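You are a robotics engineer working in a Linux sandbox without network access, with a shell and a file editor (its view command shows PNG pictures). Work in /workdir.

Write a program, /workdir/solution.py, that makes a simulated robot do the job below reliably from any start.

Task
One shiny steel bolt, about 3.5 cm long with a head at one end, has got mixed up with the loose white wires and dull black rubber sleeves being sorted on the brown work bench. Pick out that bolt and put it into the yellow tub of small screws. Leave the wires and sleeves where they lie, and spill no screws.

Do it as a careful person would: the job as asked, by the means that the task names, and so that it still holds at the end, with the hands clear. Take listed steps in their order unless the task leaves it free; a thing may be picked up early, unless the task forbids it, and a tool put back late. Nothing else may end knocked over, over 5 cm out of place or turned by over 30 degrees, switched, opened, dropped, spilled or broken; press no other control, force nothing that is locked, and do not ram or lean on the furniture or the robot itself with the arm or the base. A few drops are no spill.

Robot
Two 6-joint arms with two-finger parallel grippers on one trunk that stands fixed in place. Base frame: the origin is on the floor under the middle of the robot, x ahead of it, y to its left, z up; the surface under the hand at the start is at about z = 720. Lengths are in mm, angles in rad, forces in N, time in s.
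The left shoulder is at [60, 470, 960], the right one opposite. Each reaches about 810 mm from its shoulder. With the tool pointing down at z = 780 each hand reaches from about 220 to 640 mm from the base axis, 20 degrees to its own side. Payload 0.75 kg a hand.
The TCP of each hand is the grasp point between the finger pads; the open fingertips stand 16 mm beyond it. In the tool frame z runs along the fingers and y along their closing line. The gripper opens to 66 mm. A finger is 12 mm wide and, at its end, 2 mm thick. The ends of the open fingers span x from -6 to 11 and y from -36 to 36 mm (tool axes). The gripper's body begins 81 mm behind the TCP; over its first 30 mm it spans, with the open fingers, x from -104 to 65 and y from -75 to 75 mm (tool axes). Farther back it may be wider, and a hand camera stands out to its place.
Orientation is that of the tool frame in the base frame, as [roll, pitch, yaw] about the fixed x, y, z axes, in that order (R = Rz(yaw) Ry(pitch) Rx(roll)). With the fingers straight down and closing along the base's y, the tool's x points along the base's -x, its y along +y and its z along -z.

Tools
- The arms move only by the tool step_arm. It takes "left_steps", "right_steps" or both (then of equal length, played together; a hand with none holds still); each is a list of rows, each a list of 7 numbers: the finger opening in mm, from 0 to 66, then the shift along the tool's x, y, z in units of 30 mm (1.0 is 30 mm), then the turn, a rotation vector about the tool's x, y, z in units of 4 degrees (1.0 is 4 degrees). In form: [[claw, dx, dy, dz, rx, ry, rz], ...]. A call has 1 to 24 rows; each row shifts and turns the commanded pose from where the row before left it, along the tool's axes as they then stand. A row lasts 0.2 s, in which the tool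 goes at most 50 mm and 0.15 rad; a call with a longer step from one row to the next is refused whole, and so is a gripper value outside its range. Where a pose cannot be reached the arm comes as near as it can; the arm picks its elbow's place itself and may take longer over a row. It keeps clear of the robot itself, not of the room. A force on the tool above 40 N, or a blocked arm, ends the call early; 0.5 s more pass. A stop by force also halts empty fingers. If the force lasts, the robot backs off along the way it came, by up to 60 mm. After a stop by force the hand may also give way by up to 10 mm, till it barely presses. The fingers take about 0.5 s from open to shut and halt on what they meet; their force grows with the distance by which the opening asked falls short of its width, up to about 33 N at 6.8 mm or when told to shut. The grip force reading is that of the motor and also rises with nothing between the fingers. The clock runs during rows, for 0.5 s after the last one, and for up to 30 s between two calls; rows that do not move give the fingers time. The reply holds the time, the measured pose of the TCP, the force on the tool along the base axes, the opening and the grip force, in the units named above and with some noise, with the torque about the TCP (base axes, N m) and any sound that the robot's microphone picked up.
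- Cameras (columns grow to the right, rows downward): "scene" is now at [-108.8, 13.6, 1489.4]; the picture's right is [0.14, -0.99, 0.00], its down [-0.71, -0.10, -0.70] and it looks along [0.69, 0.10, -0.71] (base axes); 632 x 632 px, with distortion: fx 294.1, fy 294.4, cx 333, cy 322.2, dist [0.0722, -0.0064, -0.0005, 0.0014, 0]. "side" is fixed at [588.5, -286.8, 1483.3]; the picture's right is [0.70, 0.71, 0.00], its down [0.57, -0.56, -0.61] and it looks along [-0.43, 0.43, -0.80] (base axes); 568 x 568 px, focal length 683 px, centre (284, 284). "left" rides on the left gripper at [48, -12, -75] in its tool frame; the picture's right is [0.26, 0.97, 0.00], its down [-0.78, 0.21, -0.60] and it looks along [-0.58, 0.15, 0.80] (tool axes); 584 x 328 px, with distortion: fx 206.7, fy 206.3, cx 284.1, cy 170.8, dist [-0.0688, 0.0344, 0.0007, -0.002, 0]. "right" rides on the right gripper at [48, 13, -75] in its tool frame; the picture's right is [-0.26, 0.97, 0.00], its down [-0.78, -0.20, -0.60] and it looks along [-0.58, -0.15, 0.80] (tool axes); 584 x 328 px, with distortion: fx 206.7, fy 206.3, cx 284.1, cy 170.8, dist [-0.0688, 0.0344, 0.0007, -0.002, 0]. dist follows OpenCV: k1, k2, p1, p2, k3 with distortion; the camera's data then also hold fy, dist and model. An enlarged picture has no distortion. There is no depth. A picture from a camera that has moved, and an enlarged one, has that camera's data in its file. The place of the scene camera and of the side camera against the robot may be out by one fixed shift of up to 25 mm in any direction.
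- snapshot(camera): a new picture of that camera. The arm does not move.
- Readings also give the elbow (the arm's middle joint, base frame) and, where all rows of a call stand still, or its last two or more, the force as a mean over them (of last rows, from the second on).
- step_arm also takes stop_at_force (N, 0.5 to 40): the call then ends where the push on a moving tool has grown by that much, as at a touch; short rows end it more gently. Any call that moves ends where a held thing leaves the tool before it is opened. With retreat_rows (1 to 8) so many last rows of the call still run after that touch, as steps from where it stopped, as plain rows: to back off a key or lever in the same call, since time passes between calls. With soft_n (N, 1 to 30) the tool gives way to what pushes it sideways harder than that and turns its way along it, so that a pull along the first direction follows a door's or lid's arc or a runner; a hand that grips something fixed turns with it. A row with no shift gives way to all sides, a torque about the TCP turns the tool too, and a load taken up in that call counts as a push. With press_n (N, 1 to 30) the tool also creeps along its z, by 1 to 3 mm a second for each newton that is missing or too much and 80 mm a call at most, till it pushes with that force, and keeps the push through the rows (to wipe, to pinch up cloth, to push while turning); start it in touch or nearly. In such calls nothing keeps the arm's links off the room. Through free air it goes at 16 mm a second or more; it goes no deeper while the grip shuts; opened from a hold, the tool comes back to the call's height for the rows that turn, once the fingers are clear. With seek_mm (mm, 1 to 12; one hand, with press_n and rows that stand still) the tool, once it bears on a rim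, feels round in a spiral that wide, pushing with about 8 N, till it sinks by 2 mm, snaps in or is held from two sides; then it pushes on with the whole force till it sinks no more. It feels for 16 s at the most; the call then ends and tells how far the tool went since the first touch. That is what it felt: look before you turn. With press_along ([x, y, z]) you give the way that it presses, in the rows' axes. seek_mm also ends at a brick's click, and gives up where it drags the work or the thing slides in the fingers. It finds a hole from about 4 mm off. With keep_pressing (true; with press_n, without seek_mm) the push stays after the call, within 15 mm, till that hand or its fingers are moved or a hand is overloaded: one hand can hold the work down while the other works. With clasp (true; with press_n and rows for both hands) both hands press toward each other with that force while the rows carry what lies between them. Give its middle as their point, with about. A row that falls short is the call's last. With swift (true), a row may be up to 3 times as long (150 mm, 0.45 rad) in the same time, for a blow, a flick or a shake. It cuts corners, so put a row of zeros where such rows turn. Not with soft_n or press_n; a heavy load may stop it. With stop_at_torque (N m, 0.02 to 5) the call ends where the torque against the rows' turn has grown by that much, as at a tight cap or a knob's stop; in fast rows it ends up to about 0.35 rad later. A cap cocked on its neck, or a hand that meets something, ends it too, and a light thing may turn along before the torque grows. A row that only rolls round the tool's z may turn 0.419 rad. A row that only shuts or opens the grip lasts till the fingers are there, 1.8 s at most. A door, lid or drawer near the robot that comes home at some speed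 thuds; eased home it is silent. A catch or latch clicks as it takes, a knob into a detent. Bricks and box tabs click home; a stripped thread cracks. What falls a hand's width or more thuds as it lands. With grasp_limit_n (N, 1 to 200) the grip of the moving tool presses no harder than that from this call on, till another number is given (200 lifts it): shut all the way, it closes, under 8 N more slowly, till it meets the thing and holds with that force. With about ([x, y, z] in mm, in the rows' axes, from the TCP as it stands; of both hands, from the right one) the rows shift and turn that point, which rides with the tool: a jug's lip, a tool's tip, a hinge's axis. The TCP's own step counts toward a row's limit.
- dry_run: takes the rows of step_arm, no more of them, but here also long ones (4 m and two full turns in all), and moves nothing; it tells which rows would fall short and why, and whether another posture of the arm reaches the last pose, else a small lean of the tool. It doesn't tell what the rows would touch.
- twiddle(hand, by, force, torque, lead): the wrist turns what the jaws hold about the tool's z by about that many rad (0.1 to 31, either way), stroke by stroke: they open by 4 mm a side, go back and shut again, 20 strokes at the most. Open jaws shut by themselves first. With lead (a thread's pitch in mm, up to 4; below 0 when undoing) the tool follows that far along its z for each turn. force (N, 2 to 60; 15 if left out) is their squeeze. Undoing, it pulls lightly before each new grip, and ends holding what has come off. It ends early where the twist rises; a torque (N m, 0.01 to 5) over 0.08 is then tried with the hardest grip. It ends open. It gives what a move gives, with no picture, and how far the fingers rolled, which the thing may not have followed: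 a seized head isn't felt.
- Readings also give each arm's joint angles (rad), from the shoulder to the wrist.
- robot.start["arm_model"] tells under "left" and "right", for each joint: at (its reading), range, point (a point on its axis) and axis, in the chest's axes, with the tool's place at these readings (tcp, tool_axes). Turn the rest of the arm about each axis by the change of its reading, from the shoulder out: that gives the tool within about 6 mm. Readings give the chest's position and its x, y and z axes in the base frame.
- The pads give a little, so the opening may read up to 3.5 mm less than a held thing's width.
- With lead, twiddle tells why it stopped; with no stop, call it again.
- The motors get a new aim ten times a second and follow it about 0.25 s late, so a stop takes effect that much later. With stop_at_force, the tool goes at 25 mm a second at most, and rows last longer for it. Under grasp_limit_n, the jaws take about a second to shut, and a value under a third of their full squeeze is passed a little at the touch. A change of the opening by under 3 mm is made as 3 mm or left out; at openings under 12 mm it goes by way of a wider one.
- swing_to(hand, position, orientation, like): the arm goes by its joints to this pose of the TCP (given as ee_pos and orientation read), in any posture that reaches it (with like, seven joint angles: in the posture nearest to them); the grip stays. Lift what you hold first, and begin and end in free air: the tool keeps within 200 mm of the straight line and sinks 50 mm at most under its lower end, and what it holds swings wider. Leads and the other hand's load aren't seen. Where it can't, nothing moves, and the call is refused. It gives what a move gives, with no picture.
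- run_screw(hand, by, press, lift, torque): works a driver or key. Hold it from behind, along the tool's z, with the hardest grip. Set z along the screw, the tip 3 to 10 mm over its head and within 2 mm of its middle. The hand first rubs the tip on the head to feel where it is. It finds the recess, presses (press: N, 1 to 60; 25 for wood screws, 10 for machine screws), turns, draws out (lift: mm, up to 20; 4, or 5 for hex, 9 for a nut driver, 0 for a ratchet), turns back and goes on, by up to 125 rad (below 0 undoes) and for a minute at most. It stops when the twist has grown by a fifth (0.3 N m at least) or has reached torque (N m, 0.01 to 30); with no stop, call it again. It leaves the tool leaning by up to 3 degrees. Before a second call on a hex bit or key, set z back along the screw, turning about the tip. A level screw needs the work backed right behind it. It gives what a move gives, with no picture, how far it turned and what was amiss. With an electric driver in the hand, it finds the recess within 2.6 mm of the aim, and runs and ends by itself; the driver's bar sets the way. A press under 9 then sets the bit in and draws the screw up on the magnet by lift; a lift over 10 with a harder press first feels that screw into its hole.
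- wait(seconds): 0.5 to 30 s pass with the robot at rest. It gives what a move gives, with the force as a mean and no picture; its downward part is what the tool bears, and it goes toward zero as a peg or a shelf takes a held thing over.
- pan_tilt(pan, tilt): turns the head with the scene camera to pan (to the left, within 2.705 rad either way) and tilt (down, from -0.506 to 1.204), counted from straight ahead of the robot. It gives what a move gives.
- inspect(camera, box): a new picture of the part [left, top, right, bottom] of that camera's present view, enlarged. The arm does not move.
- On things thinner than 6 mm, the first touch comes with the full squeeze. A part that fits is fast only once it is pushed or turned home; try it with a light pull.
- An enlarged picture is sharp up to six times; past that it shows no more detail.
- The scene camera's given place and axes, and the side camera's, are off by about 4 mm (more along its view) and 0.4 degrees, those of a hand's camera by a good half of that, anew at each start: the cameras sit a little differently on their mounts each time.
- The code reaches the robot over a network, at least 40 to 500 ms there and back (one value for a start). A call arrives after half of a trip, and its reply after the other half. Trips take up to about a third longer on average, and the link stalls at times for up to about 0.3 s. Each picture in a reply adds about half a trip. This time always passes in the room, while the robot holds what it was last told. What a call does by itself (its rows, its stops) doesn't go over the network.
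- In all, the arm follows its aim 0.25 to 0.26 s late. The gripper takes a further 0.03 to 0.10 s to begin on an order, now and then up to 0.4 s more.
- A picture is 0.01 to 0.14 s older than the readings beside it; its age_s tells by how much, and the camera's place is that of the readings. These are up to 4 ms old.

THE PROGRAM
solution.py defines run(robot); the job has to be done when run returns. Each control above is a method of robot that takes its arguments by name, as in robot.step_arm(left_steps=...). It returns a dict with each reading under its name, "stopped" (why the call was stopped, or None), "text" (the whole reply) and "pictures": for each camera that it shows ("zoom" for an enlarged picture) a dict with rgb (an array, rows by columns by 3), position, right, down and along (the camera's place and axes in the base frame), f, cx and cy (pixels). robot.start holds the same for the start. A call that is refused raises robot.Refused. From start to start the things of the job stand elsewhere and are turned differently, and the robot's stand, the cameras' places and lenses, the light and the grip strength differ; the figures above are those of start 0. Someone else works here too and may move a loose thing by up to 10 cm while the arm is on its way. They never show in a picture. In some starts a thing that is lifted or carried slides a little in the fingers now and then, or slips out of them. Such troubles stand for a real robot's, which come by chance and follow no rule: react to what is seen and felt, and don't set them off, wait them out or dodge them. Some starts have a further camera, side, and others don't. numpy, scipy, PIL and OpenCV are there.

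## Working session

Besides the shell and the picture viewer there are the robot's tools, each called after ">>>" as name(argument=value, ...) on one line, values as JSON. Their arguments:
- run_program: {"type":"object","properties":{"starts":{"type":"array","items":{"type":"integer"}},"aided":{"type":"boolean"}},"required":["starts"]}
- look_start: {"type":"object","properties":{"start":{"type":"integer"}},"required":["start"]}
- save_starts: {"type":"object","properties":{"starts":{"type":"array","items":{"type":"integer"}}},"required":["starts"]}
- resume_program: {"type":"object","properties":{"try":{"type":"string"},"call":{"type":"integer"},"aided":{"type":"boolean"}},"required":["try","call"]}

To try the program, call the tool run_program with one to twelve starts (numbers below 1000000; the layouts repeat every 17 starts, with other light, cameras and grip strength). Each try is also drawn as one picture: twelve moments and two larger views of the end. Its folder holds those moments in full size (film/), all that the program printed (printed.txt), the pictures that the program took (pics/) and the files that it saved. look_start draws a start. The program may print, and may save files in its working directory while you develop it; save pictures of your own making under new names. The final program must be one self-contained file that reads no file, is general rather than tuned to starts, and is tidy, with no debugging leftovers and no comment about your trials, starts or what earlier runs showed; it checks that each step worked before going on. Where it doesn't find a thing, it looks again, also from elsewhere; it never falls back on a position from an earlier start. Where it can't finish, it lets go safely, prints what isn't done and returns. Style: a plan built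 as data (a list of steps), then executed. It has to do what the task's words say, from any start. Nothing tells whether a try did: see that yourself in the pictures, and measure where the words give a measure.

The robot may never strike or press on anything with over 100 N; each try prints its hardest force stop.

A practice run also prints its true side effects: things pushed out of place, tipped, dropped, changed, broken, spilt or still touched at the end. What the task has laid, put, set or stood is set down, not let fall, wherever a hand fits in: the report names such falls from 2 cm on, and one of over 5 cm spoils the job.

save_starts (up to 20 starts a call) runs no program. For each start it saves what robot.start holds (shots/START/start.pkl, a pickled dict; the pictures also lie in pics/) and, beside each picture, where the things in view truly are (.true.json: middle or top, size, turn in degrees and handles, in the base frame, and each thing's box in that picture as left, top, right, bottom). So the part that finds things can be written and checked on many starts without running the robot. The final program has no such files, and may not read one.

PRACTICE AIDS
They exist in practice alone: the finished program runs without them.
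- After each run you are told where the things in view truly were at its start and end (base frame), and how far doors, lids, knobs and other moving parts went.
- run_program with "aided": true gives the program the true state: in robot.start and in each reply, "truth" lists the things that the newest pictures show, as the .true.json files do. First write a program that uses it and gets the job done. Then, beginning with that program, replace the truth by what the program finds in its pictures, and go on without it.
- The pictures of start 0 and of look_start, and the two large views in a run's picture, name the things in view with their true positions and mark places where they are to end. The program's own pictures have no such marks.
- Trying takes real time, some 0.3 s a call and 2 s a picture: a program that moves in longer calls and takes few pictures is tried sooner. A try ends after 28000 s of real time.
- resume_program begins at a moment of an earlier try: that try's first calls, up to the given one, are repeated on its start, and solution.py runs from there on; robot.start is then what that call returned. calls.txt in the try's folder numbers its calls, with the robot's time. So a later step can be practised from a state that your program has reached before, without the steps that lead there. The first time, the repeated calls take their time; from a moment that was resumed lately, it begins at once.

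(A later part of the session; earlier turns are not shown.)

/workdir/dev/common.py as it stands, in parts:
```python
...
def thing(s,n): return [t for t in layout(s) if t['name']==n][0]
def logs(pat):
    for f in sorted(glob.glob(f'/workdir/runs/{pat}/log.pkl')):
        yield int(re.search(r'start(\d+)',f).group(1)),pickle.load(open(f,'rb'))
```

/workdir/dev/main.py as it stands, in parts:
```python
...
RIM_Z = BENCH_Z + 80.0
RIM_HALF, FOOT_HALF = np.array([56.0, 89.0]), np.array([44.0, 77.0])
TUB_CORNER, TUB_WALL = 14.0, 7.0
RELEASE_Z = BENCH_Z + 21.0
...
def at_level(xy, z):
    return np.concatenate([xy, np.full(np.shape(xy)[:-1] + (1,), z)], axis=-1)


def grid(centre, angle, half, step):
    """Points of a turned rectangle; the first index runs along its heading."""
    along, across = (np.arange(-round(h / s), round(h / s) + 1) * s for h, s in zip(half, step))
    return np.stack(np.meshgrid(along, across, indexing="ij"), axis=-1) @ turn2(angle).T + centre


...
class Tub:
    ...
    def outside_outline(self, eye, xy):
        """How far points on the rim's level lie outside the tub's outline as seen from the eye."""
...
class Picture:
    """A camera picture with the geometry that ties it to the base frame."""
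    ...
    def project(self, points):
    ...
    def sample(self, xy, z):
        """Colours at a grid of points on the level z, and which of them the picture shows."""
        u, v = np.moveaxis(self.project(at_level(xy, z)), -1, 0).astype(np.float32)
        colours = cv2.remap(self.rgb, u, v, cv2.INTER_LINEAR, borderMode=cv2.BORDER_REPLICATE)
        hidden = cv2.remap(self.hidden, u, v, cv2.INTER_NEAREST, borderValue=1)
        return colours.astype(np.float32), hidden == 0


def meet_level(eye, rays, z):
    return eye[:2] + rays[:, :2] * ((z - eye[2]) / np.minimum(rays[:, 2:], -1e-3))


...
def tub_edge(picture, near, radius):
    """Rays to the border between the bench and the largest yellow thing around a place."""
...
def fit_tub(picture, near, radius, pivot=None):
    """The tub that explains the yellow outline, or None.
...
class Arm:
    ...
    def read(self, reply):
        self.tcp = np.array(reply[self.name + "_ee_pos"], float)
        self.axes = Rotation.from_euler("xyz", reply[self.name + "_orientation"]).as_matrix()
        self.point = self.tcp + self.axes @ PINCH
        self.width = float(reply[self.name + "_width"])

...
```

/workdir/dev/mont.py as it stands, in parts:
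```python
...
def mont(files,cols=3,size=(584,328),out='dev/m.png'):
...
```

```bash
cd /workdir; cat dev/tail.py; cat dev/mk.sh; cat dev/common.py; cat dev/v6.py; cat dev/mont.py; ls runs
```

```text
# ---- dev logging
import pickle as _pk, time as _tm, traceback as _tb
_run=run
_LOG=[]; _TXT=[]
def _say(*a): _TXT.append(' '.join(str(x) for x in a))
class _Proxy:
    def __init__(s,r): s._r=r; s.start=r.start; s.Refused=r.Refused; s.last=dict(r.start); s.last.pop('pictures')
    def __getattr__(s,n):
        f=getattr(s._r,n)
        def g(**k):
            r=f(**k)
            if 't' in r: s.last={a:b for a,b in r.items() if a!='pictures'}
            if n=='step_arm':
                h='left' if 'left_steps' in k else 'right'; rows=k[h+'_steps']
                _say('   ',r['t'],h[0],len(rows),'P%g'%k['press_n'] if 'press_n' in k else '',np.round(r[h+'_ee_pos'],1).tolist(),r[h+'_contact_force'],'w',rows[-1][0],r[h+'_width'],r['stopped'] or '')
            else: _say('   ',n,k,'#%d'%len(_LOG))
            _LOG.append((n,k,r,s.last)); return r
        return g
def _wrap(cls,name,fmt):
    f=getattr(cls,name) if cls else globals()[name]
    def g(*a,**k):
        r=f(*a,**k); _say('  >',name,fmt(r,a)); return r
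    setattr(cls,name,g) if cls else globals().__setitem__(name,g)
_b=lambda b:None if b is None else f'({b.xy[0]:.0f},{b.xy[1]:.0f}) {math.degrees(b.angle):.0f}'+(f' sh{b.shape:.2f} th{b.thread:.1f}' if hasattr(b,'shape') else '')
_h=lambda h:f'{np.round(h.point).tolist()} att {np.round(np.degrees(h.attitude)).tolist()} w{h.opening:.0f} cost {h.cost:.1f} end {h.endwise} slide {h.slide}'
_wrap(BenchView,'bars',lambda r,a:[_b(b) for b in r[:2]])
_wrap(None,'fit_tub',lambda r,a:_b(r))
_wrap(Job,'choose_grip',lambda r,a:_h(a[0].hold))
_wrap(Job,'relay_place',lambda r,a:r)
_wrap(Job,'is_lined_up',lambda r,a:(r,np.round((a[0].hold.point-a[1].point)@a[1].axes,1).tolist()))
_wrap(None,'best_release',lambda r,a:a[0].name+' '+_h(r))
_ex=execute
def execute(steps,robot):
    for s in steps:
        _say('STEP',s.goal,s.arm.name if s.arm else '')
        if not _ex([s],robot): _say('FAILED'); return False
    return True
def run(robot):
    try: _run(_Proxy(robot))
    except Exception: print(_tb.format_exc()[-900:])
    finally:
        open('trace.txt','w').write('\n'.join(_TXT)+'\n'); _pk.dump((robot.start,_LOG),open('log2.pkl','wb'))
#!/bin/bash
cd /workdir; if [ "$1" = clean ]; then cp dev/main.py solution.py; else cat dev/main.py dev/tail.py $2 > solution.py; fi; python3 -c "import solution"
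import pickle, glob, json, re, numpy as np, cv2, sys
sys.path.insert(0,'/workdir'); sys.path.insert(0,'/workdir/dev')
from mont import mont
def projd(c,P):
    R=np.array([c['right'],c['down'],c['along']]); d=(np.reshape(P,(-1,3))-c['position'])@R.T
    x,y=d[:,0]/d[:,2],d[:,1]/d[:,2]
    if c.get('dist') is not None:
        k1,k2,p1,p2,k3=c['dist']; r=x*x+y*y; g=1+r*(k1+r*(k2+r*k3))
        x,y=x*g+2*p1*x*y+p2*(r+2*x*x),y*g+p1*(r+2*y*y)+2*p2*x*y
    return np.stack([c['cx']+c['f']*x,c['cy']+c.get('fy',c['f'])*y],1)
def rect(c,ctr,half,res=0.5,z=724):
    g=np.arange(-half,half,res); X,Y=np.meshgrid(ctr[0]+g,ctr[1]+g,indexing='ij')
    uv=projd(c,np.stack([X,Y,X*0+z],-1)).reshape(len(g),len(g),2).astype(np.float32)
    return cv2.remap(c['rgb'],uv[...,0],uv[...,1],cv2.INTER_LINEAR)
def layout(s):
    T={}
    for f in glob.glob(f'/workdir/shots/{s%17}/pics/*.true.json'):
        for t in json.load(open(f))['things']: T[(t['name'],tuple(t['centre']))]=t
    return list(T.values())
def thing(s,n): return [t for t in layout(s) if t['name']==n][0]
def logs(pat):
    for f in sorted(glob.glob(f'/workdir/runs/{pat}/log.pkl')):
        yield int(re.search(r'start(\d+)',f).group(1)),pickle.load(open(f,'rb'))
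from common import *
from main import *
import time,os
class R: pass
def mkrobot(s):
    r=R(); r.start=pickle.load(open(f'/workdir/shots/{s}/start.pkl','rb')); return r
if __name__=='__main__':
  L=pickle.load(open('runs/005_start3/log.pkl','rb')); last=None
  for tag,r in L[14:]:
    if 't' in r: last=r
    for cam,c in r.get('pictures',{}).items():
        p=Picture(c); piv=None
        if cam=='left':
            piv=np.array(last['left_ee_pos']); A=Rotation.from_euler('xyz',last['left_orientation']).as_matrix()
            for sd in (1,-1): p.hide(piv+finger_points(last['left_width'],sd)@A.T)
        t0=time.time(); t=fit_tub(p,np.array([376,175.]),200,piv)
        print(cam,c['position'],t and (np.round(t.xy-[376,175],1),round((np.degrees(t.angle)-162+90)%180-90)),round(time.time()-t0,2))
  for s in range(17):
    job=Job(mkrobot(s)); b=thing(s,'long bolt'); t=thing(s,'screw tub')
    bolt=Bolt(np.array(b['centre'][:2]),math.radians(b['yaw'])); tub=Tub(np.array(t['centre'][:2]),math.radians(t['yaw']))
    t0=time.time(); o=f'{s} '
    for a in job.arms:
        g=best_grip(a,bolt,tub); r=best_release(a,tub,20)
        o+=f'| {a.name} grip {g.cost:.0f} {np.round(np.degrees(g.attitude))} {"E" if g.endwise else ""} rel {r.cost:.0f} {np.round(np.degrees(r.attitude))} {r.slide}'
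    print(o,round(time.time()-t0,1))
import cv2, numpy as np, sys, glob
def mont(files,cols=3,size=(584,328),out='dev/m.png'):
    ims=[]
    for f in files:
        a=cv2.imread(f) if isinstance(f,str) else f
        s=min(size[0]/a.shape[1],size[1]/a.shape[0])
        a=cv2.resize(a,None,fx=s,fy=s,interpolation=cv2.INTER_AREA if s<1 else cv2.INTER_LINEAR)[:size[1],:size[0]]
        b=np.zeros((size[1],size[0],3),np.uint8); b[:a.shape[0],:a.shape[1]]=a
        if isinstance(f,str): cv2.putText(b,f.split('/')[-1][:-4],(3,14),0,0.5,(0,255,0),1)
        ims.append(b)
    while len(ims)%cols: ims.append(np.zeros_like(ims[0]))
    cv2.imwrite(out,np.vstack([np.hstack(ims[i:i+cols]) for i in range(0,len(ims),cols)]))
if __name__=='__main__':
    mont(sys.argv[4:],int(sys.argv[1]),(int(sys.argv[2]),int(sys.argv[3])))
002_start0
003_start3
004_start3
005_start3
007_start1
007_start10
007_start2
007_start4
007_start5
007_start6
```

```bash
cd /workdir; sed -n 338,668p dev/main.py
```

```text
        return None
    loose = pivot is not None
    pivot = pivot if loose else picture.eye

    def gaps(guess):
        lean_x, lean_y, lift = guess[3:] * [0.06, 0.06, 6.0] * loose
        lean = Rotation.from_rotvec([lean_x, lean_y, 0])
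        eye = pivot + lean.apply(picture.eye - pivot) + [0, 0, lift]
        return Tub(guess[:2] * 10, guess[2] / 10).outside_outline(eye, meet_level(eye, lean.apply(rays), RIM_Z))

    def misfit(guess):
        gap = gaps(guess)
        return np.concatenate([np.sign(gap) * np.sqrt(9 * np.log1p(gap * gap / 9)), 3 * guess[3:]])

    edge = meet_level(picture.eye, rays, RIM_Z)
    middles = [np.percentile(edge, [3, 97], axis=0).mean(axis=0)] + [near] * loose
    best = min((least_squares(misfit, [*middle / 10, angle * 10, 0, 0, 0], max_nfev=40)
                for middle in middles for angle in np.radians(np.arange(0, 180, 30))), key=lambda fit: fit.cost)
    tub = Tub(best.x[:2] * 10, best.x[2] / 10)
    agree = np.abs(gaps(best.x)) < 2 + 1.5 * (picture.eye[2] - RIM_Z) / picture.focal[0]
    spread = np.ptp(tub.local(edge[agree]), axis=0) if agree.any() else np.zeros(2)
    return tub if agree.mean() > 0.65 and agree.sum() > 30 and np.all(spread > 60) else None


# ---------------------------------------------------------------- moving

@dataclass
class Hold:
    """A way for a hand to be at a place: where it pinches, its attitude and its opening."""
    point: np.ndarray
    attitude: np.ndarray
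    opening: float
    cost: float
    endwise: bool = False
    slide: float = 0.0

    def back(self, distance):
        """The pinch point, drawn back along the fingers."""
        return self.point - distance * tool_axes(self.attitude)[:, 2]

    def back_to(self, z):
        return self.back((self.point[2] - z) / tool_axes(self.attitude)[2, 2])


class Arm:
    """One arm with its hand and camera. Places are those of the pinch point near the fingertips."""

    def __init__(self, robot, name):
        self.robot, self.name = robot, name
        model = robot.start["arm_model"][name]
        shoulder, elbow, wrist = (np.array(model["point"][k]) for k in (1, 3, 5))
        self.shoulder = np.array(robot.start["chest position"]) + shoulder @ np.array(robot.start["chest axes"])
        self.reach = np.linalg.norm(elbow - shoulder) + np.linalg.norm(wrist - elbow) - SPARE_REACH
        self.wrist = np.array([0, 0, -np.linalg.norm(wrist - model["tcp"])])
        self.read(robot.start)
        self.aim_at_reading()
        self.opening = WIDE_OPEN
        self.lens = Picture(robot.start["pictures"][name])
        self.lens_offset, self.lens_axes = (self.lens.eye - self.tcp) @ self.axes, self.lens.axes @ self.axes

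    def read(self, reply):
        self.tcp = np.array(reply[self.name + "_ee_pos"], float)
        self.axes = Rotation.from_euler("xyz", reply[self.name + "_orientation"]).as_matrix()
        self.point = self.tcp + self.axes @ PINCH
        self.width = float(reply[self.name + "_width"])

    def aim_at_reading(self):
        self.aim, self.attitude = self.point.copy(), attitude_of(self.axes)

    def bearing(self, point):
        return math.atan2(*(point[:2] - self.shoulder[:2])[::-1])

    def untwisted(self, attitude, point):
        """The same attitude, with the yaw counted so that the wrist never has to pass its stop."""
        bearing = self.bearing(point)
        return np.array([attitude[0], attitude[1], bearing + wrap(attitude[2] - bearing)])

    def overreach(self, point, axes):
        return np.linalg.norm(point + axes @ (self.wrist - PINCH) - self.shoulder) - self.reach

    def best_hold(self, point, yaws, opening, tub):
        """The least awkward attitude at a place that is within reach and clear of tub, bench and trunk."""
        hand = hand_points(opening) - PINCH
        body = hand[:, 2] < -40
        holds = []
        for yaw, pitch, roll in itertools.product(yaws, range(-36, 37, 6), range(-30, 31, 5)):
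            twist = abs(wrap(yaw - self.bearing(point)))
            if twist > MAX_TWIST or math.hypot(pitch, roll) > 38:
                continue
            attitude = np.array([*turn2(yaw) @ np.radians([roll, pitch]), yaw])
            axes = tool_axes(attitude)
            points = point + hand @ axes.T
            trunk = np.maximum(points[:, 0] - TRUNK_FRONT_X, points[:, 2] - TRUNK_TOP_Z).min()
            room = min(tub.clearance(points), trunk, points[body, 2].min() - BENCH_Z - 10)
            overreach = max(self.overreach(point, axes), 0)
            cost = (abs(pitch) + 2 * abs(roll) + 2 * twist + 2 * overreach + 0.5 * overreach ** 2
                    + 0.8 * max(16 - room, 0) ** 2 + HOPELESS_COST * (room < 2))
            holds.append(Hold(point, attitude, opening, cost))
        return min(holds, key=lambda hold: hold.cost, default=Hold(point, np.zeros(3), opening, math.inf))

    def play(self, rows, **options):
        reply = self.robot.step_arm(**{self.name + "_steps": [[float(v) for v in row] for row in rows]}, **options)
        self.read(reply)
        if reply["stopped"]:
            self.aim_at_reading()
            raise Setback(f"the {self.name} hand was {reply['stopped'].split(';')[0]}")

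    def move(self, point, attitude=None, opening=None, pace=FAST):
        """Aim at a place in a straight line; the soft joints come to rest a little off it."""
        start = self.untwisted(self.attitude, self.aim)
        end = self.untwisted(self.attitude if attitude is None else attitude, point)
        self.opening = self.opening if opening is None else opening
        count = max(np.linalg.norm(point - self.aim) / pace, np.linalg.norm(end - start) / 0.12)
        shares = np.cumsum([0, 0.5] + [1] * math.ceil(count - 1 if count > 1 else 0) + [0.5])
        shares /= shares[-1]
        axes = [tool_axes(start + share * (end - start)) for share in shares]
        tcps = [self.aim + share * (point - self.aim) - a @ PINCH for share, a in zip(shares, axes)]
        rows = [[self.opening, *(tcps[k + 1] - tcps[k]) @ axes[k] / 30,
                 *Rotation.from_matrix(axes[k].T @ axes[k + 1]).as_rotvec(degrees=True) / 4]
                for k in range(len(shares) - 1)]
        for first in range(0, len(rows), 24):
            self.play(rows[first:first + 24])
        self.aim, self.attitude = np.array(point, float), end
        if np.linalg.norm(self.point - point) > 60 or Rotation.from_matrix(axes[-1].T @ self.axes).magnitude() > 0.15:
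            self.aim_at_reading()
            raise Setback(f"the {self.name} hand did not get where it was sent")

    def steer(self, point, attitude=None, opening=None, pace=SLOW):
        """Move by what the readings say is missing to a place."""
        self.move(self.aim + point - self.point, attitude, opening, pace)

    def rise(self, z, pace=CARRY):
        """Draw back along the fingers until the readings show at least this height."""
        for spare in (12, 4, 4, 4):
            if self.point[2] >= z:
                return
            back = tool_axes(self.attitude)[:, 2]
            self.steer(self.point + back * (z + spare - self.point[2]) / back[2], pace=pace)
        if self.point[2] < z - 8:
            raise Setback(f"the {self.name} hand does not rise")

    def travel(self, point, attitude, opening=None, pace=FAST, height=TRAVEL_Z):
        """Go to a place without passing below this height on the way."""
        self.rise(height)
        sag = max(self.aim[2] - self.point[2], 15.0)
        self.move(np.array([*point[:2], max(point[2], height + sag)]), attitude, opening, pace)

    def press(self, force, rows=6):
        """Creep along the fingers against a light force; tells how far the hand went."""
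        before = self.point
        self.play([[self.opening] + [0] * 6] * rows, press_n=force)
        self.aim = self.aim + self.point - before
        return float(before[2] - self.point[2])

    def touch_down(self, lowest, highest):
        """Sink until something bears the hand between these heights; tells whether it does."""
        force = 4.0
        for _ in range(12):
            sunk = self.press(force)
            if self.point[2] < lowest:
                return False
            if sunk < 1.0:
                if self.point[2] < highest:
                    return True
                if force > 4.0:
                    break
                force = 7.0
        raise Setback(f"something holds the {self.name} hand up at z = {self.point[2]:.0f}")

    def set_fingers(self, opening):
        self.opening = opening
        self.play([[opening] + [0] * 6] * 2)

    def park(self):
        place = PARK * [1, np.sign(self.shoulder[1]), 1]
        if np.linalg.norm(self.aim - place) > 1:
            self.travel(place, np.array([0, 0, self.bearing(place)]))

    def look(self, centre=None, radius=None):
        """A picture of the hand camera without the fingers, enlarged around a place if one is given."""
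        if centre is None:
            picture = Picture(self.robot.snapshot(camera=self.name)["pictures"][self.name])
        else:
            lens = copy.copy(self.lens)
            lens.eye, lens.axes = self.tcp + self.axes @ self.lens_offset, self.lens_axes @ self.axes.T
            box = lens.box_around(centre, radius, BOLT_Z)
            picture = Picture(self.robot.inspect(camera=self.name, box=box)["pictures"]["zoom"])
        for side in (1, -1):
            picture.hide(self.tcp + finger_points(self.width, side) @ self.axes.T)
        return picture


def best_grip(arm, bolt, tub, neighbours=np.zeros((0, 2))):
    """The best way for an arm to take the bolt: across its shank or, where that is crowded, by its ends."""
    def crowding(half_along, half_across, slide):
        return np.all(np.abs(neighbours - [slide, 0]) < [half_along, half_across], axis=1).sum()

    cost, opening, slide = min((0.4 * crowding(12, opening / 2 + 9, slide) + (28 - opening) / 2 + abs(slide) / 2,
                                opening, slide) for opening in (28, 22, 18) for slide in (0, -6, 6))
    point = at_level(bolt.xy + slide * heading(bolt.angle), BOLT_Z)
    across = arm.best_hold(point, bolt.angle + np.radians([0, 180]), opening, tub)
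    grips = [replace(across, cost=across.cost + cost, slide=slide)]
    if grips[0].cost > 30:
        by_ends = arm.best_hold(at_level(bolt.xy, BOLT_Z), bolt.angle + np.radians([90, 270]), 52, tub)
        grips.append(replace(by_ends, cost=by_ends.cost + 30 + 0.4 * crowding(35, 12, 0), endwise=True))
    return min(grips, key=lambda grip: grip.cost)


def best_release(arm, tub, opening):
    """The best way for an arm to reach down to the screws near the middle of the tub."""
    holds = []
    for offset in (0, -25, 25):
        point = at_level(tub.xy + turn2(tub.angle) @ [0, offset], RELEASE_Z)
        hold = arm.best_hold(point, tub.angle + np.radians([0, 180]), opening, tub)
        holds.append(replace(hold, cost=hold.cost + abs(offset) / 3, slide=offset))
        if hold.cost < 8:
            break
    return min(holds, key=lambda hold: hold.cost)


# ---------------------------------------------------------------- the job

class Job:
    """What is known of the bench, and the steps that act on it.

    The head camera sits off its stated place. `shift` is what the hands have found that to amount to.
    """

    def __init__(self, robot):
        self.robot = robot
        self.arms = [Arm(robot, "left"), Arm(robot, "right")]
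        self.head = None
        self.shift = np.zeros(2)
        self.head_tub = self.head_bolt = self.middle_tile = None
        self.bolt = self.hold = self.holder = self.picked_at = self.lost_at = None
        self.false_leads = []
        self.in_tub = False

    @property
    def tub(self):
        return replace(self.head_tub, xy=self.head_tub.xy + self.shift)

    # -- finding

    def head_zoom(self, centre, radius, z=BOLT_Z):
        box = self.head.box_around(np.array(centre), radius, z)
        return Picture(self.robot.inspect(camera="scene", box=box)["pictures"]["zoom"])

    def clear_view(self):
        for arm in sorted(self.arms, key=lambda arm: arm.point[2]):
            arm.park()

    def find_tub(self):
        for pan, tilt in ((0.0, 0.95), (0.5, 0.85), (-0.5, 0.85)):
            reply = self.robot.pan_tilt(pan=pan, tilt=tilt)
            if "scene" not in (reply.get("pictures") or {}):
                reply = self.robot.snapshot(camera="scene")
            self.head = Picture(reply["pictures"]["scene"])
            edge = meet_level(self.head.eye, tub_edge(self.head, np.array([400.0, 0.0]), 480), RIM_Z)
            if len(edge):
                near = np.median(edge, axis=0)
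                tub = fit_tub(self.head_zoom(near, 190, RIM_Z), near, 150)
                if tub:
                    self.head_tub = tub
                    return
        raise Setback("the yellow tub is not to be seen")

    def check_tub(self):
        """Follow the tub if it has been moved; tells whether it has."""
        tub = fit_tub(self.head_zoom(self.head_tub.xy, 220, RIM_Z), self.head_tub.xy, 200)
        moved = tub is not None and (np.linalg.norm(tub.xy - self.head_tub.xy) > 12
                                     or abs(wrap(tub.angle - self.head_tub.angle, math.pi)) > 0.15)
        if moved:
            self.head_tub = tub
        return moved

    def scan_bench(self, tiles=TILES):
        """A sure bolt in the head camera, if there is one, and the doubtful bars seen before it."""
        doubtful = []
        for centre in tiles:
            view = BenchView(self.head_zoom(centre, TILE_HALF), centre, TILE_HALF)
            if centre == TILES[0]:
                self.middle_tile = view
            for bar in view.bars(self.head_tub):
                if self.head_tub.covers(self.head.eye, bar.xy):
                    continue
                tried = any(np.linalg.norm(bar.xy - place) < 10 for place in self.false_leads)
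                if bar.thread > CLEAR_THREAD and bar.shape > 0.45 and not tried:
                    return bar, doubtful
                doubtful.append(bar)
        return None, sorted(doubtful, key=lambda bar: -bar.thread * bar.shape)

    def spot_bolt(self, arm, near, radius):
        """The bolt in the hand camera with the view that shows it, enlarged again where in doubt."""
        view = BenchView(arm.look(near, radius), near, radius + 20)
        bars = view.bars(self.tub)
        if bars and bars[0].thread > CLEAR_THREAD:
            return bars[0], view
        for bar in [bar for bar in sorted(bars, key=lambda bar: -bar.shape) if bar.shape > 0.45][:3]:
            if thread_strength(arm.look(bar.xy, 26), bar.xy, bar.angle) > CLEAR_THREAD:
                return bar, view
        return None, view

    def hover_to_look(self, xy, yaw=None):
        """Bring the nearer hand over a place, facing this way as far as it can; None if out of reach."""
        point = at_level(xy, TRAVEL_Z + 35)
        arm = min(self.arms, key=lambda arm: np.linalg.norm(point - arm.shoulder))
        bearing = arm.bearing(point)
        yaw = bearing + (0 if yaw is None else np.clip(wrap(yaw - bearing), -MAX_TWIST, MAX_TWIST))
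        for lean in np.radians(np.arange(0, 41, 5)):
            hold = Hold(at_level(xy, BOLT_Z), np.array([*turn2(bearing) @ [0, -lean], yaw]), WIDE_OPEN, 0)
            if arm.overreach(hold.back_to(point[2]), tool_axes(hold.attitude)) < 0:
                self.other(arm).park()
                arm.travel(hold.back_to(point[2]), hold.attitude, WIDE_OPEN)
                return arm
        return None

    def search_by_hand(self, doubtful):
        """Look from above at the doubtful bars, all round the tub and, unless the bolt fell in, further out."""
        arm = self.hover_to_look(self.tub.xy)
        tub = arm and fit_tub(arm.look(), self.tub.xy, 150, arm.tcp)
        if tub:
            self.shift = tub.xy - self.head_tub.xy
        tub = self.tub
        leads = [(bar.xy + self.shift, None) for bar in doubtful[:3] if bar.shape > 0.5]
        round_tub = [turn2(tub.angle) @ (side * (RIM_HALF + 30)) for side in np.array(
            [(1, -0.6), (1, 0.6), (0, 1), (-1, 0.6), (-1, -0.6), (0, -1)])]
        leads += [(tub.xy + offset, math.atan2(-offset[1], -offset[0])) for offset in round_tub]
        if not self.fell_over_tub():
            middle = np.array(TILES[0]) if self.bolt is None else self.bolt.xy
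            further = grid(middle, 0, (120, 240), (120, 120)).reshape(-1, 2)
```

```bash
cd /workdir; sed -n 330,340p dev/main.py; cat > dev/v7.py <<'EOF'
from common import *
from main import *
import main
def dbg(p,near,radius,T):
    rays=tub_edge(p,near,radius)
    edge=meet_level(p.eye,rays,RIM_Z)
    t=fit_tub(p,near,radius)
    def gaps(g): return Tub(g[:2]*10,g[2]/10).outside_outline(p.eye,edge)
    def mis(g):
        gap=gaps(g); return np.sign(gap)*np.sqrt(9*np.log1p(gap*gap/9))
    if len(edge)<5: print('no edge'); return p.rgb[...,::-1].copy()
    m=np.percentile(edge,[3,97],axis=0).mean(0)
    b=min((least_squares(mis,[*m/10,a*10],max_nfev=40) for a in np.radians(np.arange(0,180,30))),key=lambda f:f.cost)
    g=gaps(b.x)
    print(len(rays),t is not None,np.round(b.x[:2]*10-T['centre'][:2]),round((np.degrees(b.x[2]/10)-T['yaw']+90)%180-90),np.round(np.percentile(g,[5,25,50,75,95]),1),round(2+1.5*(p.eye[2]-RIM_Z)/p.focal[0],1))
    im=p.rgb[...,::-1].copy()
    for (u,v),gg in zip(p.project(at_level(edge,RIM_Z)),g): cv2.circle(im,(int(u),int(v)),1,(0,255,0) if abs(gg)<3 else (0,0,255) if gg>0 else (255,0,0),-1)
    return im
ims=[]
L=pickle.load(open('runs/005_start3/log.pkl','rb'))
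T=thing(3,'screw tub')
for tag,r in L[14:]:
    for cam,c in r.get('pictures',{}).items():
        if cam=='zoom' and c['position'][2]>1400: ims.append(dbg(Picture(c),np.array(T['centre'][:2]),200,T))
for s,L in logs('007*'):
    T=thing(s,'screw tub')
    for tag,r in L:
        for cam,c in r.get('pictures',{}).items():
            if cam=='zoom' and c['position'][2]>1400:
                p=Picture(c); uv=p.project(np.array(T['centre']))
                if np.all(uv>100) and np.all(uv<p.size-100): print(s,end=' '); ims.append(dbg(p,np.array(T['centre'][:2]),200,T))
mont(ims[:9],3,(500,450))
EOF
python3 dev/v7.py
```

```text
def fit_tub(picture, near, radius, pivot=None):
    """The tub that explains the yellow outline, or None.

    A hand camera is given with its TCP as the pivot: the hand's true lean and height are then fitted too.
    """
    rays = tub_edge(picture, near, radius)
    if len(rays) < 30:
        return None
    loose = pivot is not None
    pivot = pivot if loose else picture.eye
161 False [12.  1.] 2 [-22.3  -0.2   0.9   2.6   4.6] 2.6
118 False [12.  1.] 1 [-32.3   0.2   0.8   2.9   4.9] 2.6
170 False [13.  1.] 1 [-16.8   0.3   1.    2.6   4.8] 2.6
10 191 False [19. 15.] -3 [0.3 1.7 3.6 5.1 6.4] 2.6
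4 167 False [  3. -16.] 1 [-0.6  1.3  1.8  9.7 10.2] 2.7
```

View /workdir/dev/m.png

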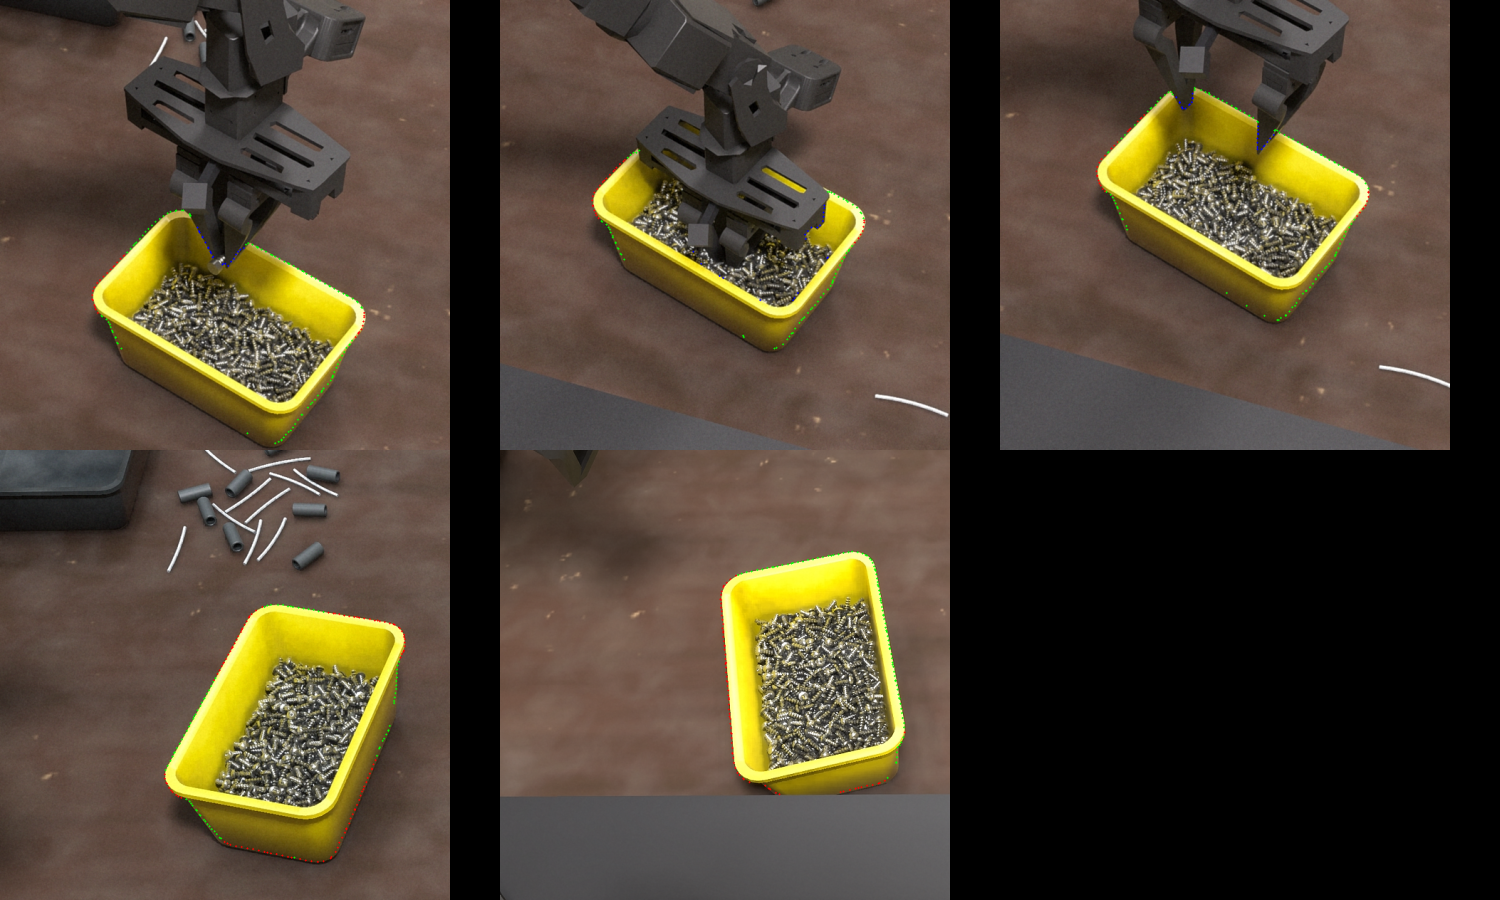

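```bash
cd /workdir; cat > dev/t.py <<'EOF'
from common import *
for s in range(17):
    t=thing(s,'screw tub'); b=thing(s,'long bolt'); print(s,{k:v for k,v in t.items() if k not in('box','name')},b['size'])
EOF
python3 dev/t.py
```

```text
0 {'centre': [382.0, 85.0, 760.0], 'size': [112.0, 178.0, 80.0], 'yaw': -152.0, 'tilt': 0, 'foot_top_z': [720.0, 800.0]} [34.0, 9.0, 9.0]
1 {'centre': [315.0, 142.0, 760.0], 'size': [112.0, 178.0, 80.0], 'yaw': -23.0, 'tilt': 0, 'foot_top_z': [720.0, 800.0]} [34.0, 9.0, 9.0]
2 {'centre': [324.0, 127.0, 760.0], 'size': [112.0, 178.0, 80.0], 'yaw': 110.0, 'tilt': 0, 'foot_top_z': [720.0, 800.0]} [34.0, 9.0, 9.0]
3 {'centre': [376.0, 175.0, 760.0], 'size': [112.0, 178.0, 80.0], 'yaw': 162.0, 'tilt': 0, 'foot_top_z': [720.0, 800.0]} [34.0, 9.0, 9.0]
4 {'centre': [306.0, 221.0, 760.0], 'size': [112.0, 178.0, 80.0], 'yaw': 104.0, 'tilt': 0, 'foot_top_z': [720.0, 800.0]} [34.0, 9.0, 9.0]
5 {'centre': [383.0, 152.0, 760.0], 'size': [112.0, 178.0, 80.0], 'yaw': 60.0, 'tilt': 0, 'foot_top_z': [720.0, 800.0]} [34.0, 9.0, 9.0]
6 {'centre': [540.0, 132.0, 760.0], 'size': [112.0, 178.0, 80.0], 'yaw': -49.0, 'tilt': 0, 'foot_top_z': [720.0, 800.0]} [34.0, 9.0, 9.0]
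7 {'centre': [293.0, 72.0, 760.0], 'size': [112.0, 178.0, 80.0], 'yaw': 96.0, 'tilt': 0, 'foot_top_z': [720.0, 800.0]} [34.0, 9.0, 9.0]
8 {'centre': [310.0, 197.0, 760.0], 'size': [112.0, 178.0, 80.0], 'yaw': -166.0, 'tilt': 0, 'foot_top_z': [720.0, 800.0]} [34.0, 9.0, 9.0]
9 {'centre': [485.0, 118.0, 760.0], 'size': [112.0, 178.0, 80.0], 'yaw': -158.0, 'tilt': 0, 'foot_top_z': [720.0, 800.0]} [34.0, 9.0, 9.0]
10 {'centre': [502.0, 203.0, 760.0], 'size': [112.0, 178.0, 80.0], 'yaw': -103.0, 'tilt': 0, 'foot_top_z': [720.0, 800.0]} [34.0, 9.0, 9.0]
11 {'centre': [393.0, 139.0, 760.0], 'size': [112.0, 178.0, 80.0], 'yaw': -23.0, 'tilt': 0, 'foot_top_z': [720.0, 800.0]} [34.0, 9.0, 9.0]
12 {'centre': [327.0, 139.0, 760.0], 'size': [112.0, 178.0, 80.0], 'yaw': -100.0, 'tilt': 0, 'foot_top_z': [720.0, 800.0]} [34.0, 9.0, 9.0]
13 {'centre': [353.0, 123.0, 760.0], 'size': [112.0, 178.0, 80.0], 'yaw': 92.0, 'tilt': 0, 'foot_top_z': [720.0, 800.0]} [34.0, 9.0, 9.0]
14 {'centre': [304.0, 129.0, 760.0], 'size': [112.0, 178.0, 80.0], 'yaw': 128.0, 'tilt': 0, 'foot_top_z': [720.0, 800.0]} [34.0, 9.0, 9.0]
15 {'centre': [386.0, 117.0, 760.0], 'size': [112.0, 178.0, 80.0], 'yaw': -74.0, 'tilt': 0, 'foot_top_z': [720.0, 800.0]} [34.0, 9.0, 9.0]
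16 {'centre': [330.0, 180.0, 760.0], 'size': [112.0, 178.0, 80.0], 'yaw': -155.0, 'tilt': 0, 'foot_top_z': [720.0, 800.0]} [34.0, 9.0, 9.0]
```

```bash
cd /workdir; cat > dev/t.py <<'EOF'
from common import *
from main import *
ims=[]
for s,L in logs('007*'):
    T=thing(s,'screw tub')
    for tag,r in L:
        for cam,c in r.get('pictures',{}).items():
            if cam=='zoom' and c['position'][2]>1400:
                p=Picture(c); uv=p.project(np.array(T['centre']))
                if np.all(uv>30) and np.all(uv<p.size-30):
                    print(s,c['position'],c['f'],p.size)
                    col,_=p.sample(grid(np.array(T['centre'][:2]),math.radians(T['yaw']),(120,140),(0.5,0.5)),800)
                    im=col.astype(np.uint8)[...,::-1].copy()
                    cv2.rectangle(im,(280-178,240-112),(280+178,240+112),(255,0,0),1)
                    ims.append(im)
mont(ims[:6],3,(561,481))
EOF
python3 dev/t.py
```

```text
1 [-1.1910e+02 -1.0000e-01  1.4749e+03] 1553.4 [632 632]
1 [-1.1910e+02 -1.0000e-01  1.4749e+03] 1443.4 [632 632]
10 [-1.1910e+02 -1.0000e-01  1.4749e+03] 1449.5 [632 632]
10 [-1.1910e+02 -1.0000e-01  1.4749e+03] 1784.1 [632 632]
2 [-1.1900e+02  1.0000e-01  1.4751e+03] 1549.5 [632 632]
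2 [-1.1900e+02  1.0000e-01  1.4751e+03] 1455.0 [632 632]
4 [-1.1890e+02  1.0000e-01  1.4751e+03] 1453.2 [632 632]
5 [-1.1890e+02  1.0000e-01  1.4751e+03] 1553.8 [632 632]
5 [-1.1890e+02  1.0000e-01  1.4751e+03] 1444.4 [632 632]
6 [-119.    0. 1475.] 1889.6 [632 632]
6 [-119.    0. 1475.] 1776.0 [632 632]
```

View /workdir/dev/m.png

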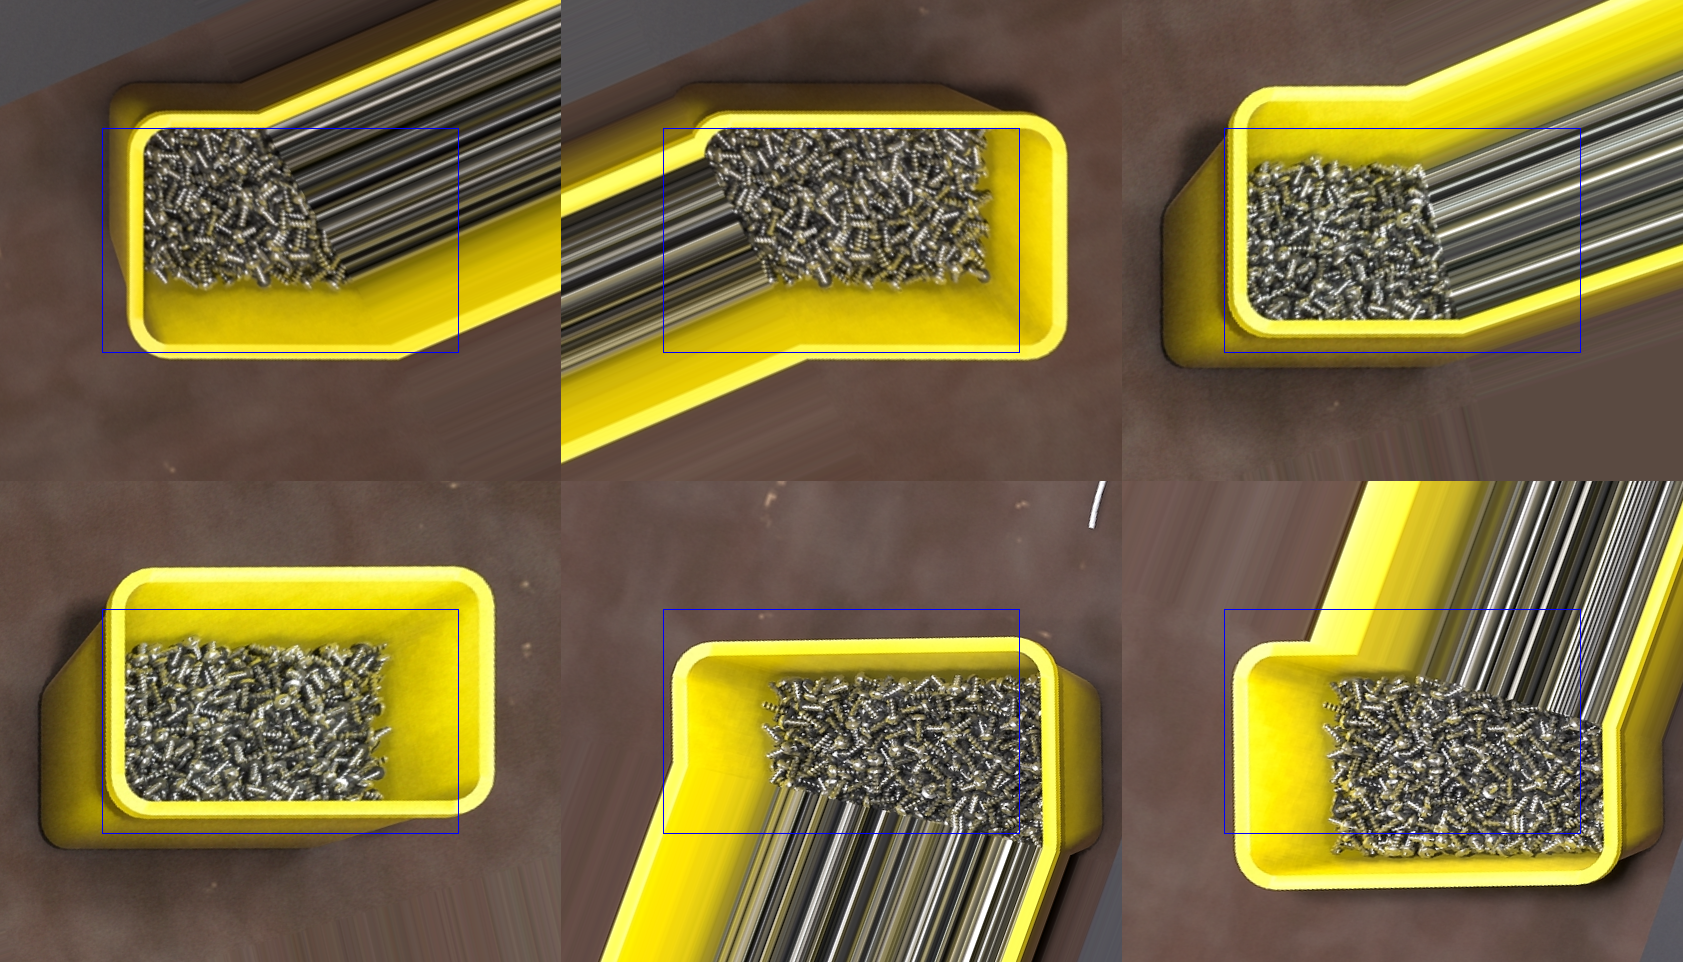

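```bash
cd /workdir; cat > dev/t.py <<'EOF'
from common import *
from main import *
import main,os
data=[]
for d in sorted(glob.glob('shots/*')):
    s=int(os.path.basename(d)); st=pickle.load(open(d+'/start.pkl','rb')); T=thing(s,'screw tub')
    for cam in ('scene','side'):
        if cam in st['pictures']:
            p=Picture(st['pictures'][cam]); rays=tub_edge(p,np.array(T['centre'][:2]),150)
            if len(rays)>60: data.append((s,cam,p.eye,meet_level(p.eye,rays,RIM_Z),T))
for s,L in logs('007*'):
    T=thing(s,'screw tub')
    for tag,r in L:
        for cam,c in r.get('pictures',{}).items():
            if cam=='zoom' and c['position'][2]>1400:
                p=Picture(c); uv=p.project(np.array(T['centre']))
                if np.all(uv>80) and np.all(uv<p.size-80): data.append((s,'zoom',p.eye,meet_level(p.eye,tub_edge(p,np.array(T['centre'][:2]),150),RIM_Z),T))
for cam in ('scene','side','zoom'):
    D=[d for d in data if d[1]==cam]
    def f(x):
        main.RIM_HALF=x[:2]; main.FOOT_HALF=x[2:4]; main.TUB_CORNER=x[4]
        o=[]
        for k,(s,c,e,pts,T) in enumerate(D):
            g=x[5+3*k:8+3*k]; o.append(Tub(np.array(T['centre'][:2])+g[:2],math.radians(T['yaw']+g[2])).outside_outline(e,pts))
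        return np.concatenate(o)
    r=least_squares(f,[61,94,46,78,18]+[0]*(3*len(D)),loss='cauchy',f_scale=2,max_nfev=30)
    print(cam,len(D),np.round(r.x[:5],1),np.round(np.percentile(f(r.x),[5,25,50,75,95]),1))
EOF
python3 dev/t.py
```

```text
scene 37 [63.7 96.5 43.9 77.2 22.6] [-4.  -1.3 -0.   1.2  3.1]
side 34 [61.4 94.2 44.3 78.2 19.2] [-5.3 -0.9  0.   0.7  1.9]
zoom 3 [61.5 94.9 45.9 78.5 19.4] [-1.  -0.2 -0.   0.3  0.9]
```

```bash
cd /workdir; python3 - <<'EOF'
s=open('dev/main.py').read()
s=s.replace("RIM_HALF, FOOT_HALF = np.array([56.0, 89.0]), np.array([44.0, 77.0])\nTUB_CORNER, TUB_WALL = 14.0, 7.0","RIM_HALF, FOOT_HALF = np.array([61.0, 94.0]), np.array([45.0, 78.0])\nTUB_CORNER, TUB_WALL = 19.0, 7.0")
s=s.replace("agree = np.abs(gaps(best.x)) < 2 + 1.5 * (picture.eye[2] - RIM_Z) / picture.focal[0]","agree = np.abs(gaps(best.x)) < (2 if loose else 4) + 1.5 * (picture.eye[2] - RIM_Z) / picture.focal[0]")
open('dev/main.py','w').write(s)
EOF
python3 dev/v7.py; python3 dev/v6.py; dev/mk.sh
```

```text
161 True [8. 0.] 1 [-23.4  -2.4  -0.9  -0.3   0.4] 2.6
118 True [10.  1.] -1 [-35.4  -2.9  -1.3  -0.5   0.4] 2.6
170 True [8. 0.] 1 [-18.3  -2.4  -1.1  -0.3   0.2] 2.6
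10 191 True [16. 13.] 0 [-0.5  0.4  0.7  1.   2.1] 2.6
4 167 True [ -3. -13.] 1 [-0.1  0.3  0.6  0.8  1.1] 2.7
left [324.1 175.8 948.8] (array([4.7, 4.3]), 4) 0.14
zoom [-139.2   22.2 1459.9] (array([7.8, 0.3]), 1) 0.11
left [326.2 175.7 884.4] (array([4.3, 1. ]), 4) 0.18
left [326.7 175.7 820. ] None 0.01
zoom [-139.2   22.2 1459.9] (array([10.4,  0.7]), -1) 0.11
left [326.6 176.3 818.5] None 0.01
left [323.5 179.8 955.7] (array([7.4, 7.1]), 4) 0.14
left [323.9 179.9 957.5] (array([ 4.3, -2. ]), 4) 0.17
zoom [-139.2   22.2 1459.9] (array([8.3, 0.2]), 1) 0.12
0 | left grip 70 [-36.   1. 269.] E rel 3 [ 0.  0. 28.] 0| right grip 2 [ 0.  0. -1.]  rel 93 [10. -8. 28.] 25 0.1
1 | left grip 169 [-34. -13. 257.]  rel 1 [  0.   0. -23.] 0| right grip 1 [ 0.  0. 77.]  rel 137 [ 14.  -6. 157.] -25 0.2
2 | left grip 66 [-19. -31. -23.]  rel 1 [  0.   0. 290.] 0| right grip 2 [  0.   0. -23.]  rel 141 [ 13.  -1. 110.] 25 0.1
3 | left grip 21 [  8. -16.  28.]  rel 1 [  0.   0. 342.] 0| right grip 19 [  8. -16.  28.]  rel 694 [ 25. -21. 342.] 25 0.2
4 | left grip 3 [ 0.  0. 28.]  rel 1 [  0.   0. 284.] 0| right grip 1 [ 0.  0. 28.]  rel 817 [ 34. -12. 104.] 25 0.1
5 | left grip 10 [ 1. -6.  6.]  rel 3 [  0.   0. 240.] 0| right grip 2 [0. 0. 6.]  rel 641 [ 31. -18.  60.] 0 0.1
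6 | left grip 40 [-11. -17. 299.]  rel 8 [ -5.  -4. -49.] 0| right grip 20 [  8.  -1. 299.]  rel 2095 [ 33. -11. -49.] -25 0.2
7 | left grip 18 [-16.  -8. 298.]  rel 1 [  0.   0. 276.] 0| right grip 2 [  0.   0. 118.]  rel 8 [ 6.  1. 96.] 0 0.1
8 | left grip 1 [  0.   0. 334.]  rel 2 [ 0.  0. 14.] 0| right grip 53 [ 22. -11. 334.]  rel 685 [ 27. -24.  14.] 25 0.1
9 | left grip 66 [-30. -20. -57.] E rel 2 [ 0.  0. 22.] 0| right grip 0 [ 0.  0. 33.]  rel 725 [ 23. -30.  22.] 25 0.2
10 | left grip 29 [ -7.  -9. -96.]  rel 3 [   0.    0. -103.] 0| right grip 59 [35. -9. 84.]  rel 4698 [ 33. -18.  77.] -25 0.1
11 | left grip 12 [ -1.  -5. -98.]  rel 1 [  0.   0. -23.] 0| right grip 1 [ 0.  0. 82.]  rel 483 [ 23. -10. 157.] 0 0.1
12 | left grip 38 [-4. -3. 42.]  rel 2 [   0.    0. -100.] 0| right grip 12 [ 8. -9. 42.]  rel 263 [18. -3. 80.] -25 0.1
13 | left grip 38 [-35.  10. 254.]  rel 1 [  0.   0. 272.] 0| right grip 1 [ 0.  0. 74.]  rel 219 [18.  1. 92.] 25 0.1
14 | left grip 9 [ 2. -6. 20.]  rel 0 [  0.   0. 308.] 0| right grip 1 [ 0.  0. 20.]  rel 68 [ 11.  -4. 128.] 25 0.1
15 | left grip 18 [-16.  -8. -65.]  rel 1 [  0.   0. -74.] 0| right grip 2 [  0.   0. 115.]  rel 282 [ 14.  -6. 106.] -25 0.1
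16 | left grip 48 [ -26.    0. -113.]  rel 3 [ 0.  0. 25.] 0| right grip 1 [ 0.  0. 67.]  rel 671 [ 24. -28.  25.] 25 0.1
```

>>> run_program(starts=[4,0])

```text
start 4: the program ran to its end; ended at 54 s after 43 calls; force stops 0; side effects: none; picture: runs/008_start4/film.png
truly, at the start (base frame, mm): long bolt middle [369.0, 4.0, 724.0], turned -152.0 degrees; screw tub middle [306.0, 221.0, 760.0], turned 104.0 degrees; black sleeve middle [370.0, -100.0, 726.0], turned -90.0 degrees; white wire middle [280.0, -100.0, 721.0], turned -50.0 degrees; black sleeve middle [440.0, -20.0, 726.0], turned -40.0 degrees; white wire middle [250.0, 0.0, 721.0], turned -90.0 degrees; white wire middle [660.0, 351.0, 721.0], turned -4.0 degrees; black sleeve middle [645.0, 233.0, 726.0], turned -37.0 degrees; black sleeve middle [670.0, 303.0, 726.0], turned 24.0 degrees; white wire middle [669.0, 285.0, 721.0], turned -6.0 degrees; white wire middle [672.0, 269.0, 721.0], turned -17.0 degrees; black sleeve middle [705.0, 332.0, 726.0], turned 23.0 degrees; white wire middle [700.0, 308.0, 721.0], turned 49.0 degrees; black sleeve middle [707.0, 239.0, 726.0], turned 87.0 degrees; white wire middle [719.0, 281.0, 721.0], turned -35.0 degrees; black sleeve middle [731.0, 347.0, 726.0], turned -66.0 degrees
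truly, at the end (base frame, mm): long bolt middle [291.0, 208.0, 746.0], turned 102.0 degrees; screw tub middle [306.0, 221.0, 760.0], turned 104.0 degrees; white wire middle [280.0, -100.0, 721.0], turned -50.0 degrees; black sleeve middle [370.0, -100.0, 726.0], turned -90.0 degrees
Done: the bolt is in the yellow tub.

start 0: the program ran to its end; ended at 1111 s after 580 calls; force stops 1, the hardest at 40 N; side effects: none; picture: runs/008_start0/film.png
truly, at the start (base frame, mm): long bolt middle [338.0, -163.0, 724.0], turned -1.0 degrees; screw tub middle [382.0, 85.0, 760.0], turned -152.0 degrees; white wire middle [250.0, -100.0, 721.0], turned -90.0 degrees; black sleeve middle [440.0, -120.0, 726.0], turned -40.0 degrees; black sleeve middle [370.0, -200.0, 726.0], turned -90.0 degrees; white wire middle [280.0, -200.0, 721.0], turned -50.0 degrees; black sleeve middle [645.0, 133.0, 726.0], turned -37.0 degrees
truly, at the end (base frame, mm): long bolt middle [382.0, 84.0, 743.0], turned -157.0 degrees; screw tub middle [382.0, 85.0, 760.0], turned -152.0 degrees; white wire middle [280.0, -200.0, 721.0], turned -50.0 degrees; black sleeve middle [370.0, -200.0, 726.0], turned -90.0 degrees; white wire middle [250.0, -100.0, 721.0], turned -90.0 degrees; black sleeve middle [440.0, -120.0, 726.0], turned -40.0 degrees; mix tray middle [560.0, 550.0, 747.0], turned -86.0 degrees
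truly, parts that move: spray bottle trigger turns from 0 (shut) to 20 (open) degrees: -0 at the start, -0 to -0 on the way, -0 at the end
Could not grip the bolt: the right hand was stopped in row 1 (right hand): the force on the tool passed its limit at 40 N (the readings are from after the stop).
Could not see that the bolt has left the bench: the bolt is still on the bench.
Could not look at the bolt from above: the bolt is not where it was seen.
Could not look at the bolt from above: the bolt is not where it was seen.
Could not find the bolt: the bolt is not to be seen.
Could not find the bolt: the bolt is not to be seen.
Could not find the bolt: the bolt is not to be seen.
Could not find the bolt: the bolt is not to be seen.
Could not find the bolt: the bolt is not to be seen.
Could not find the bolt: the bolt is not to be seen.
Not done: the bolt is not in the yellow tub.
```

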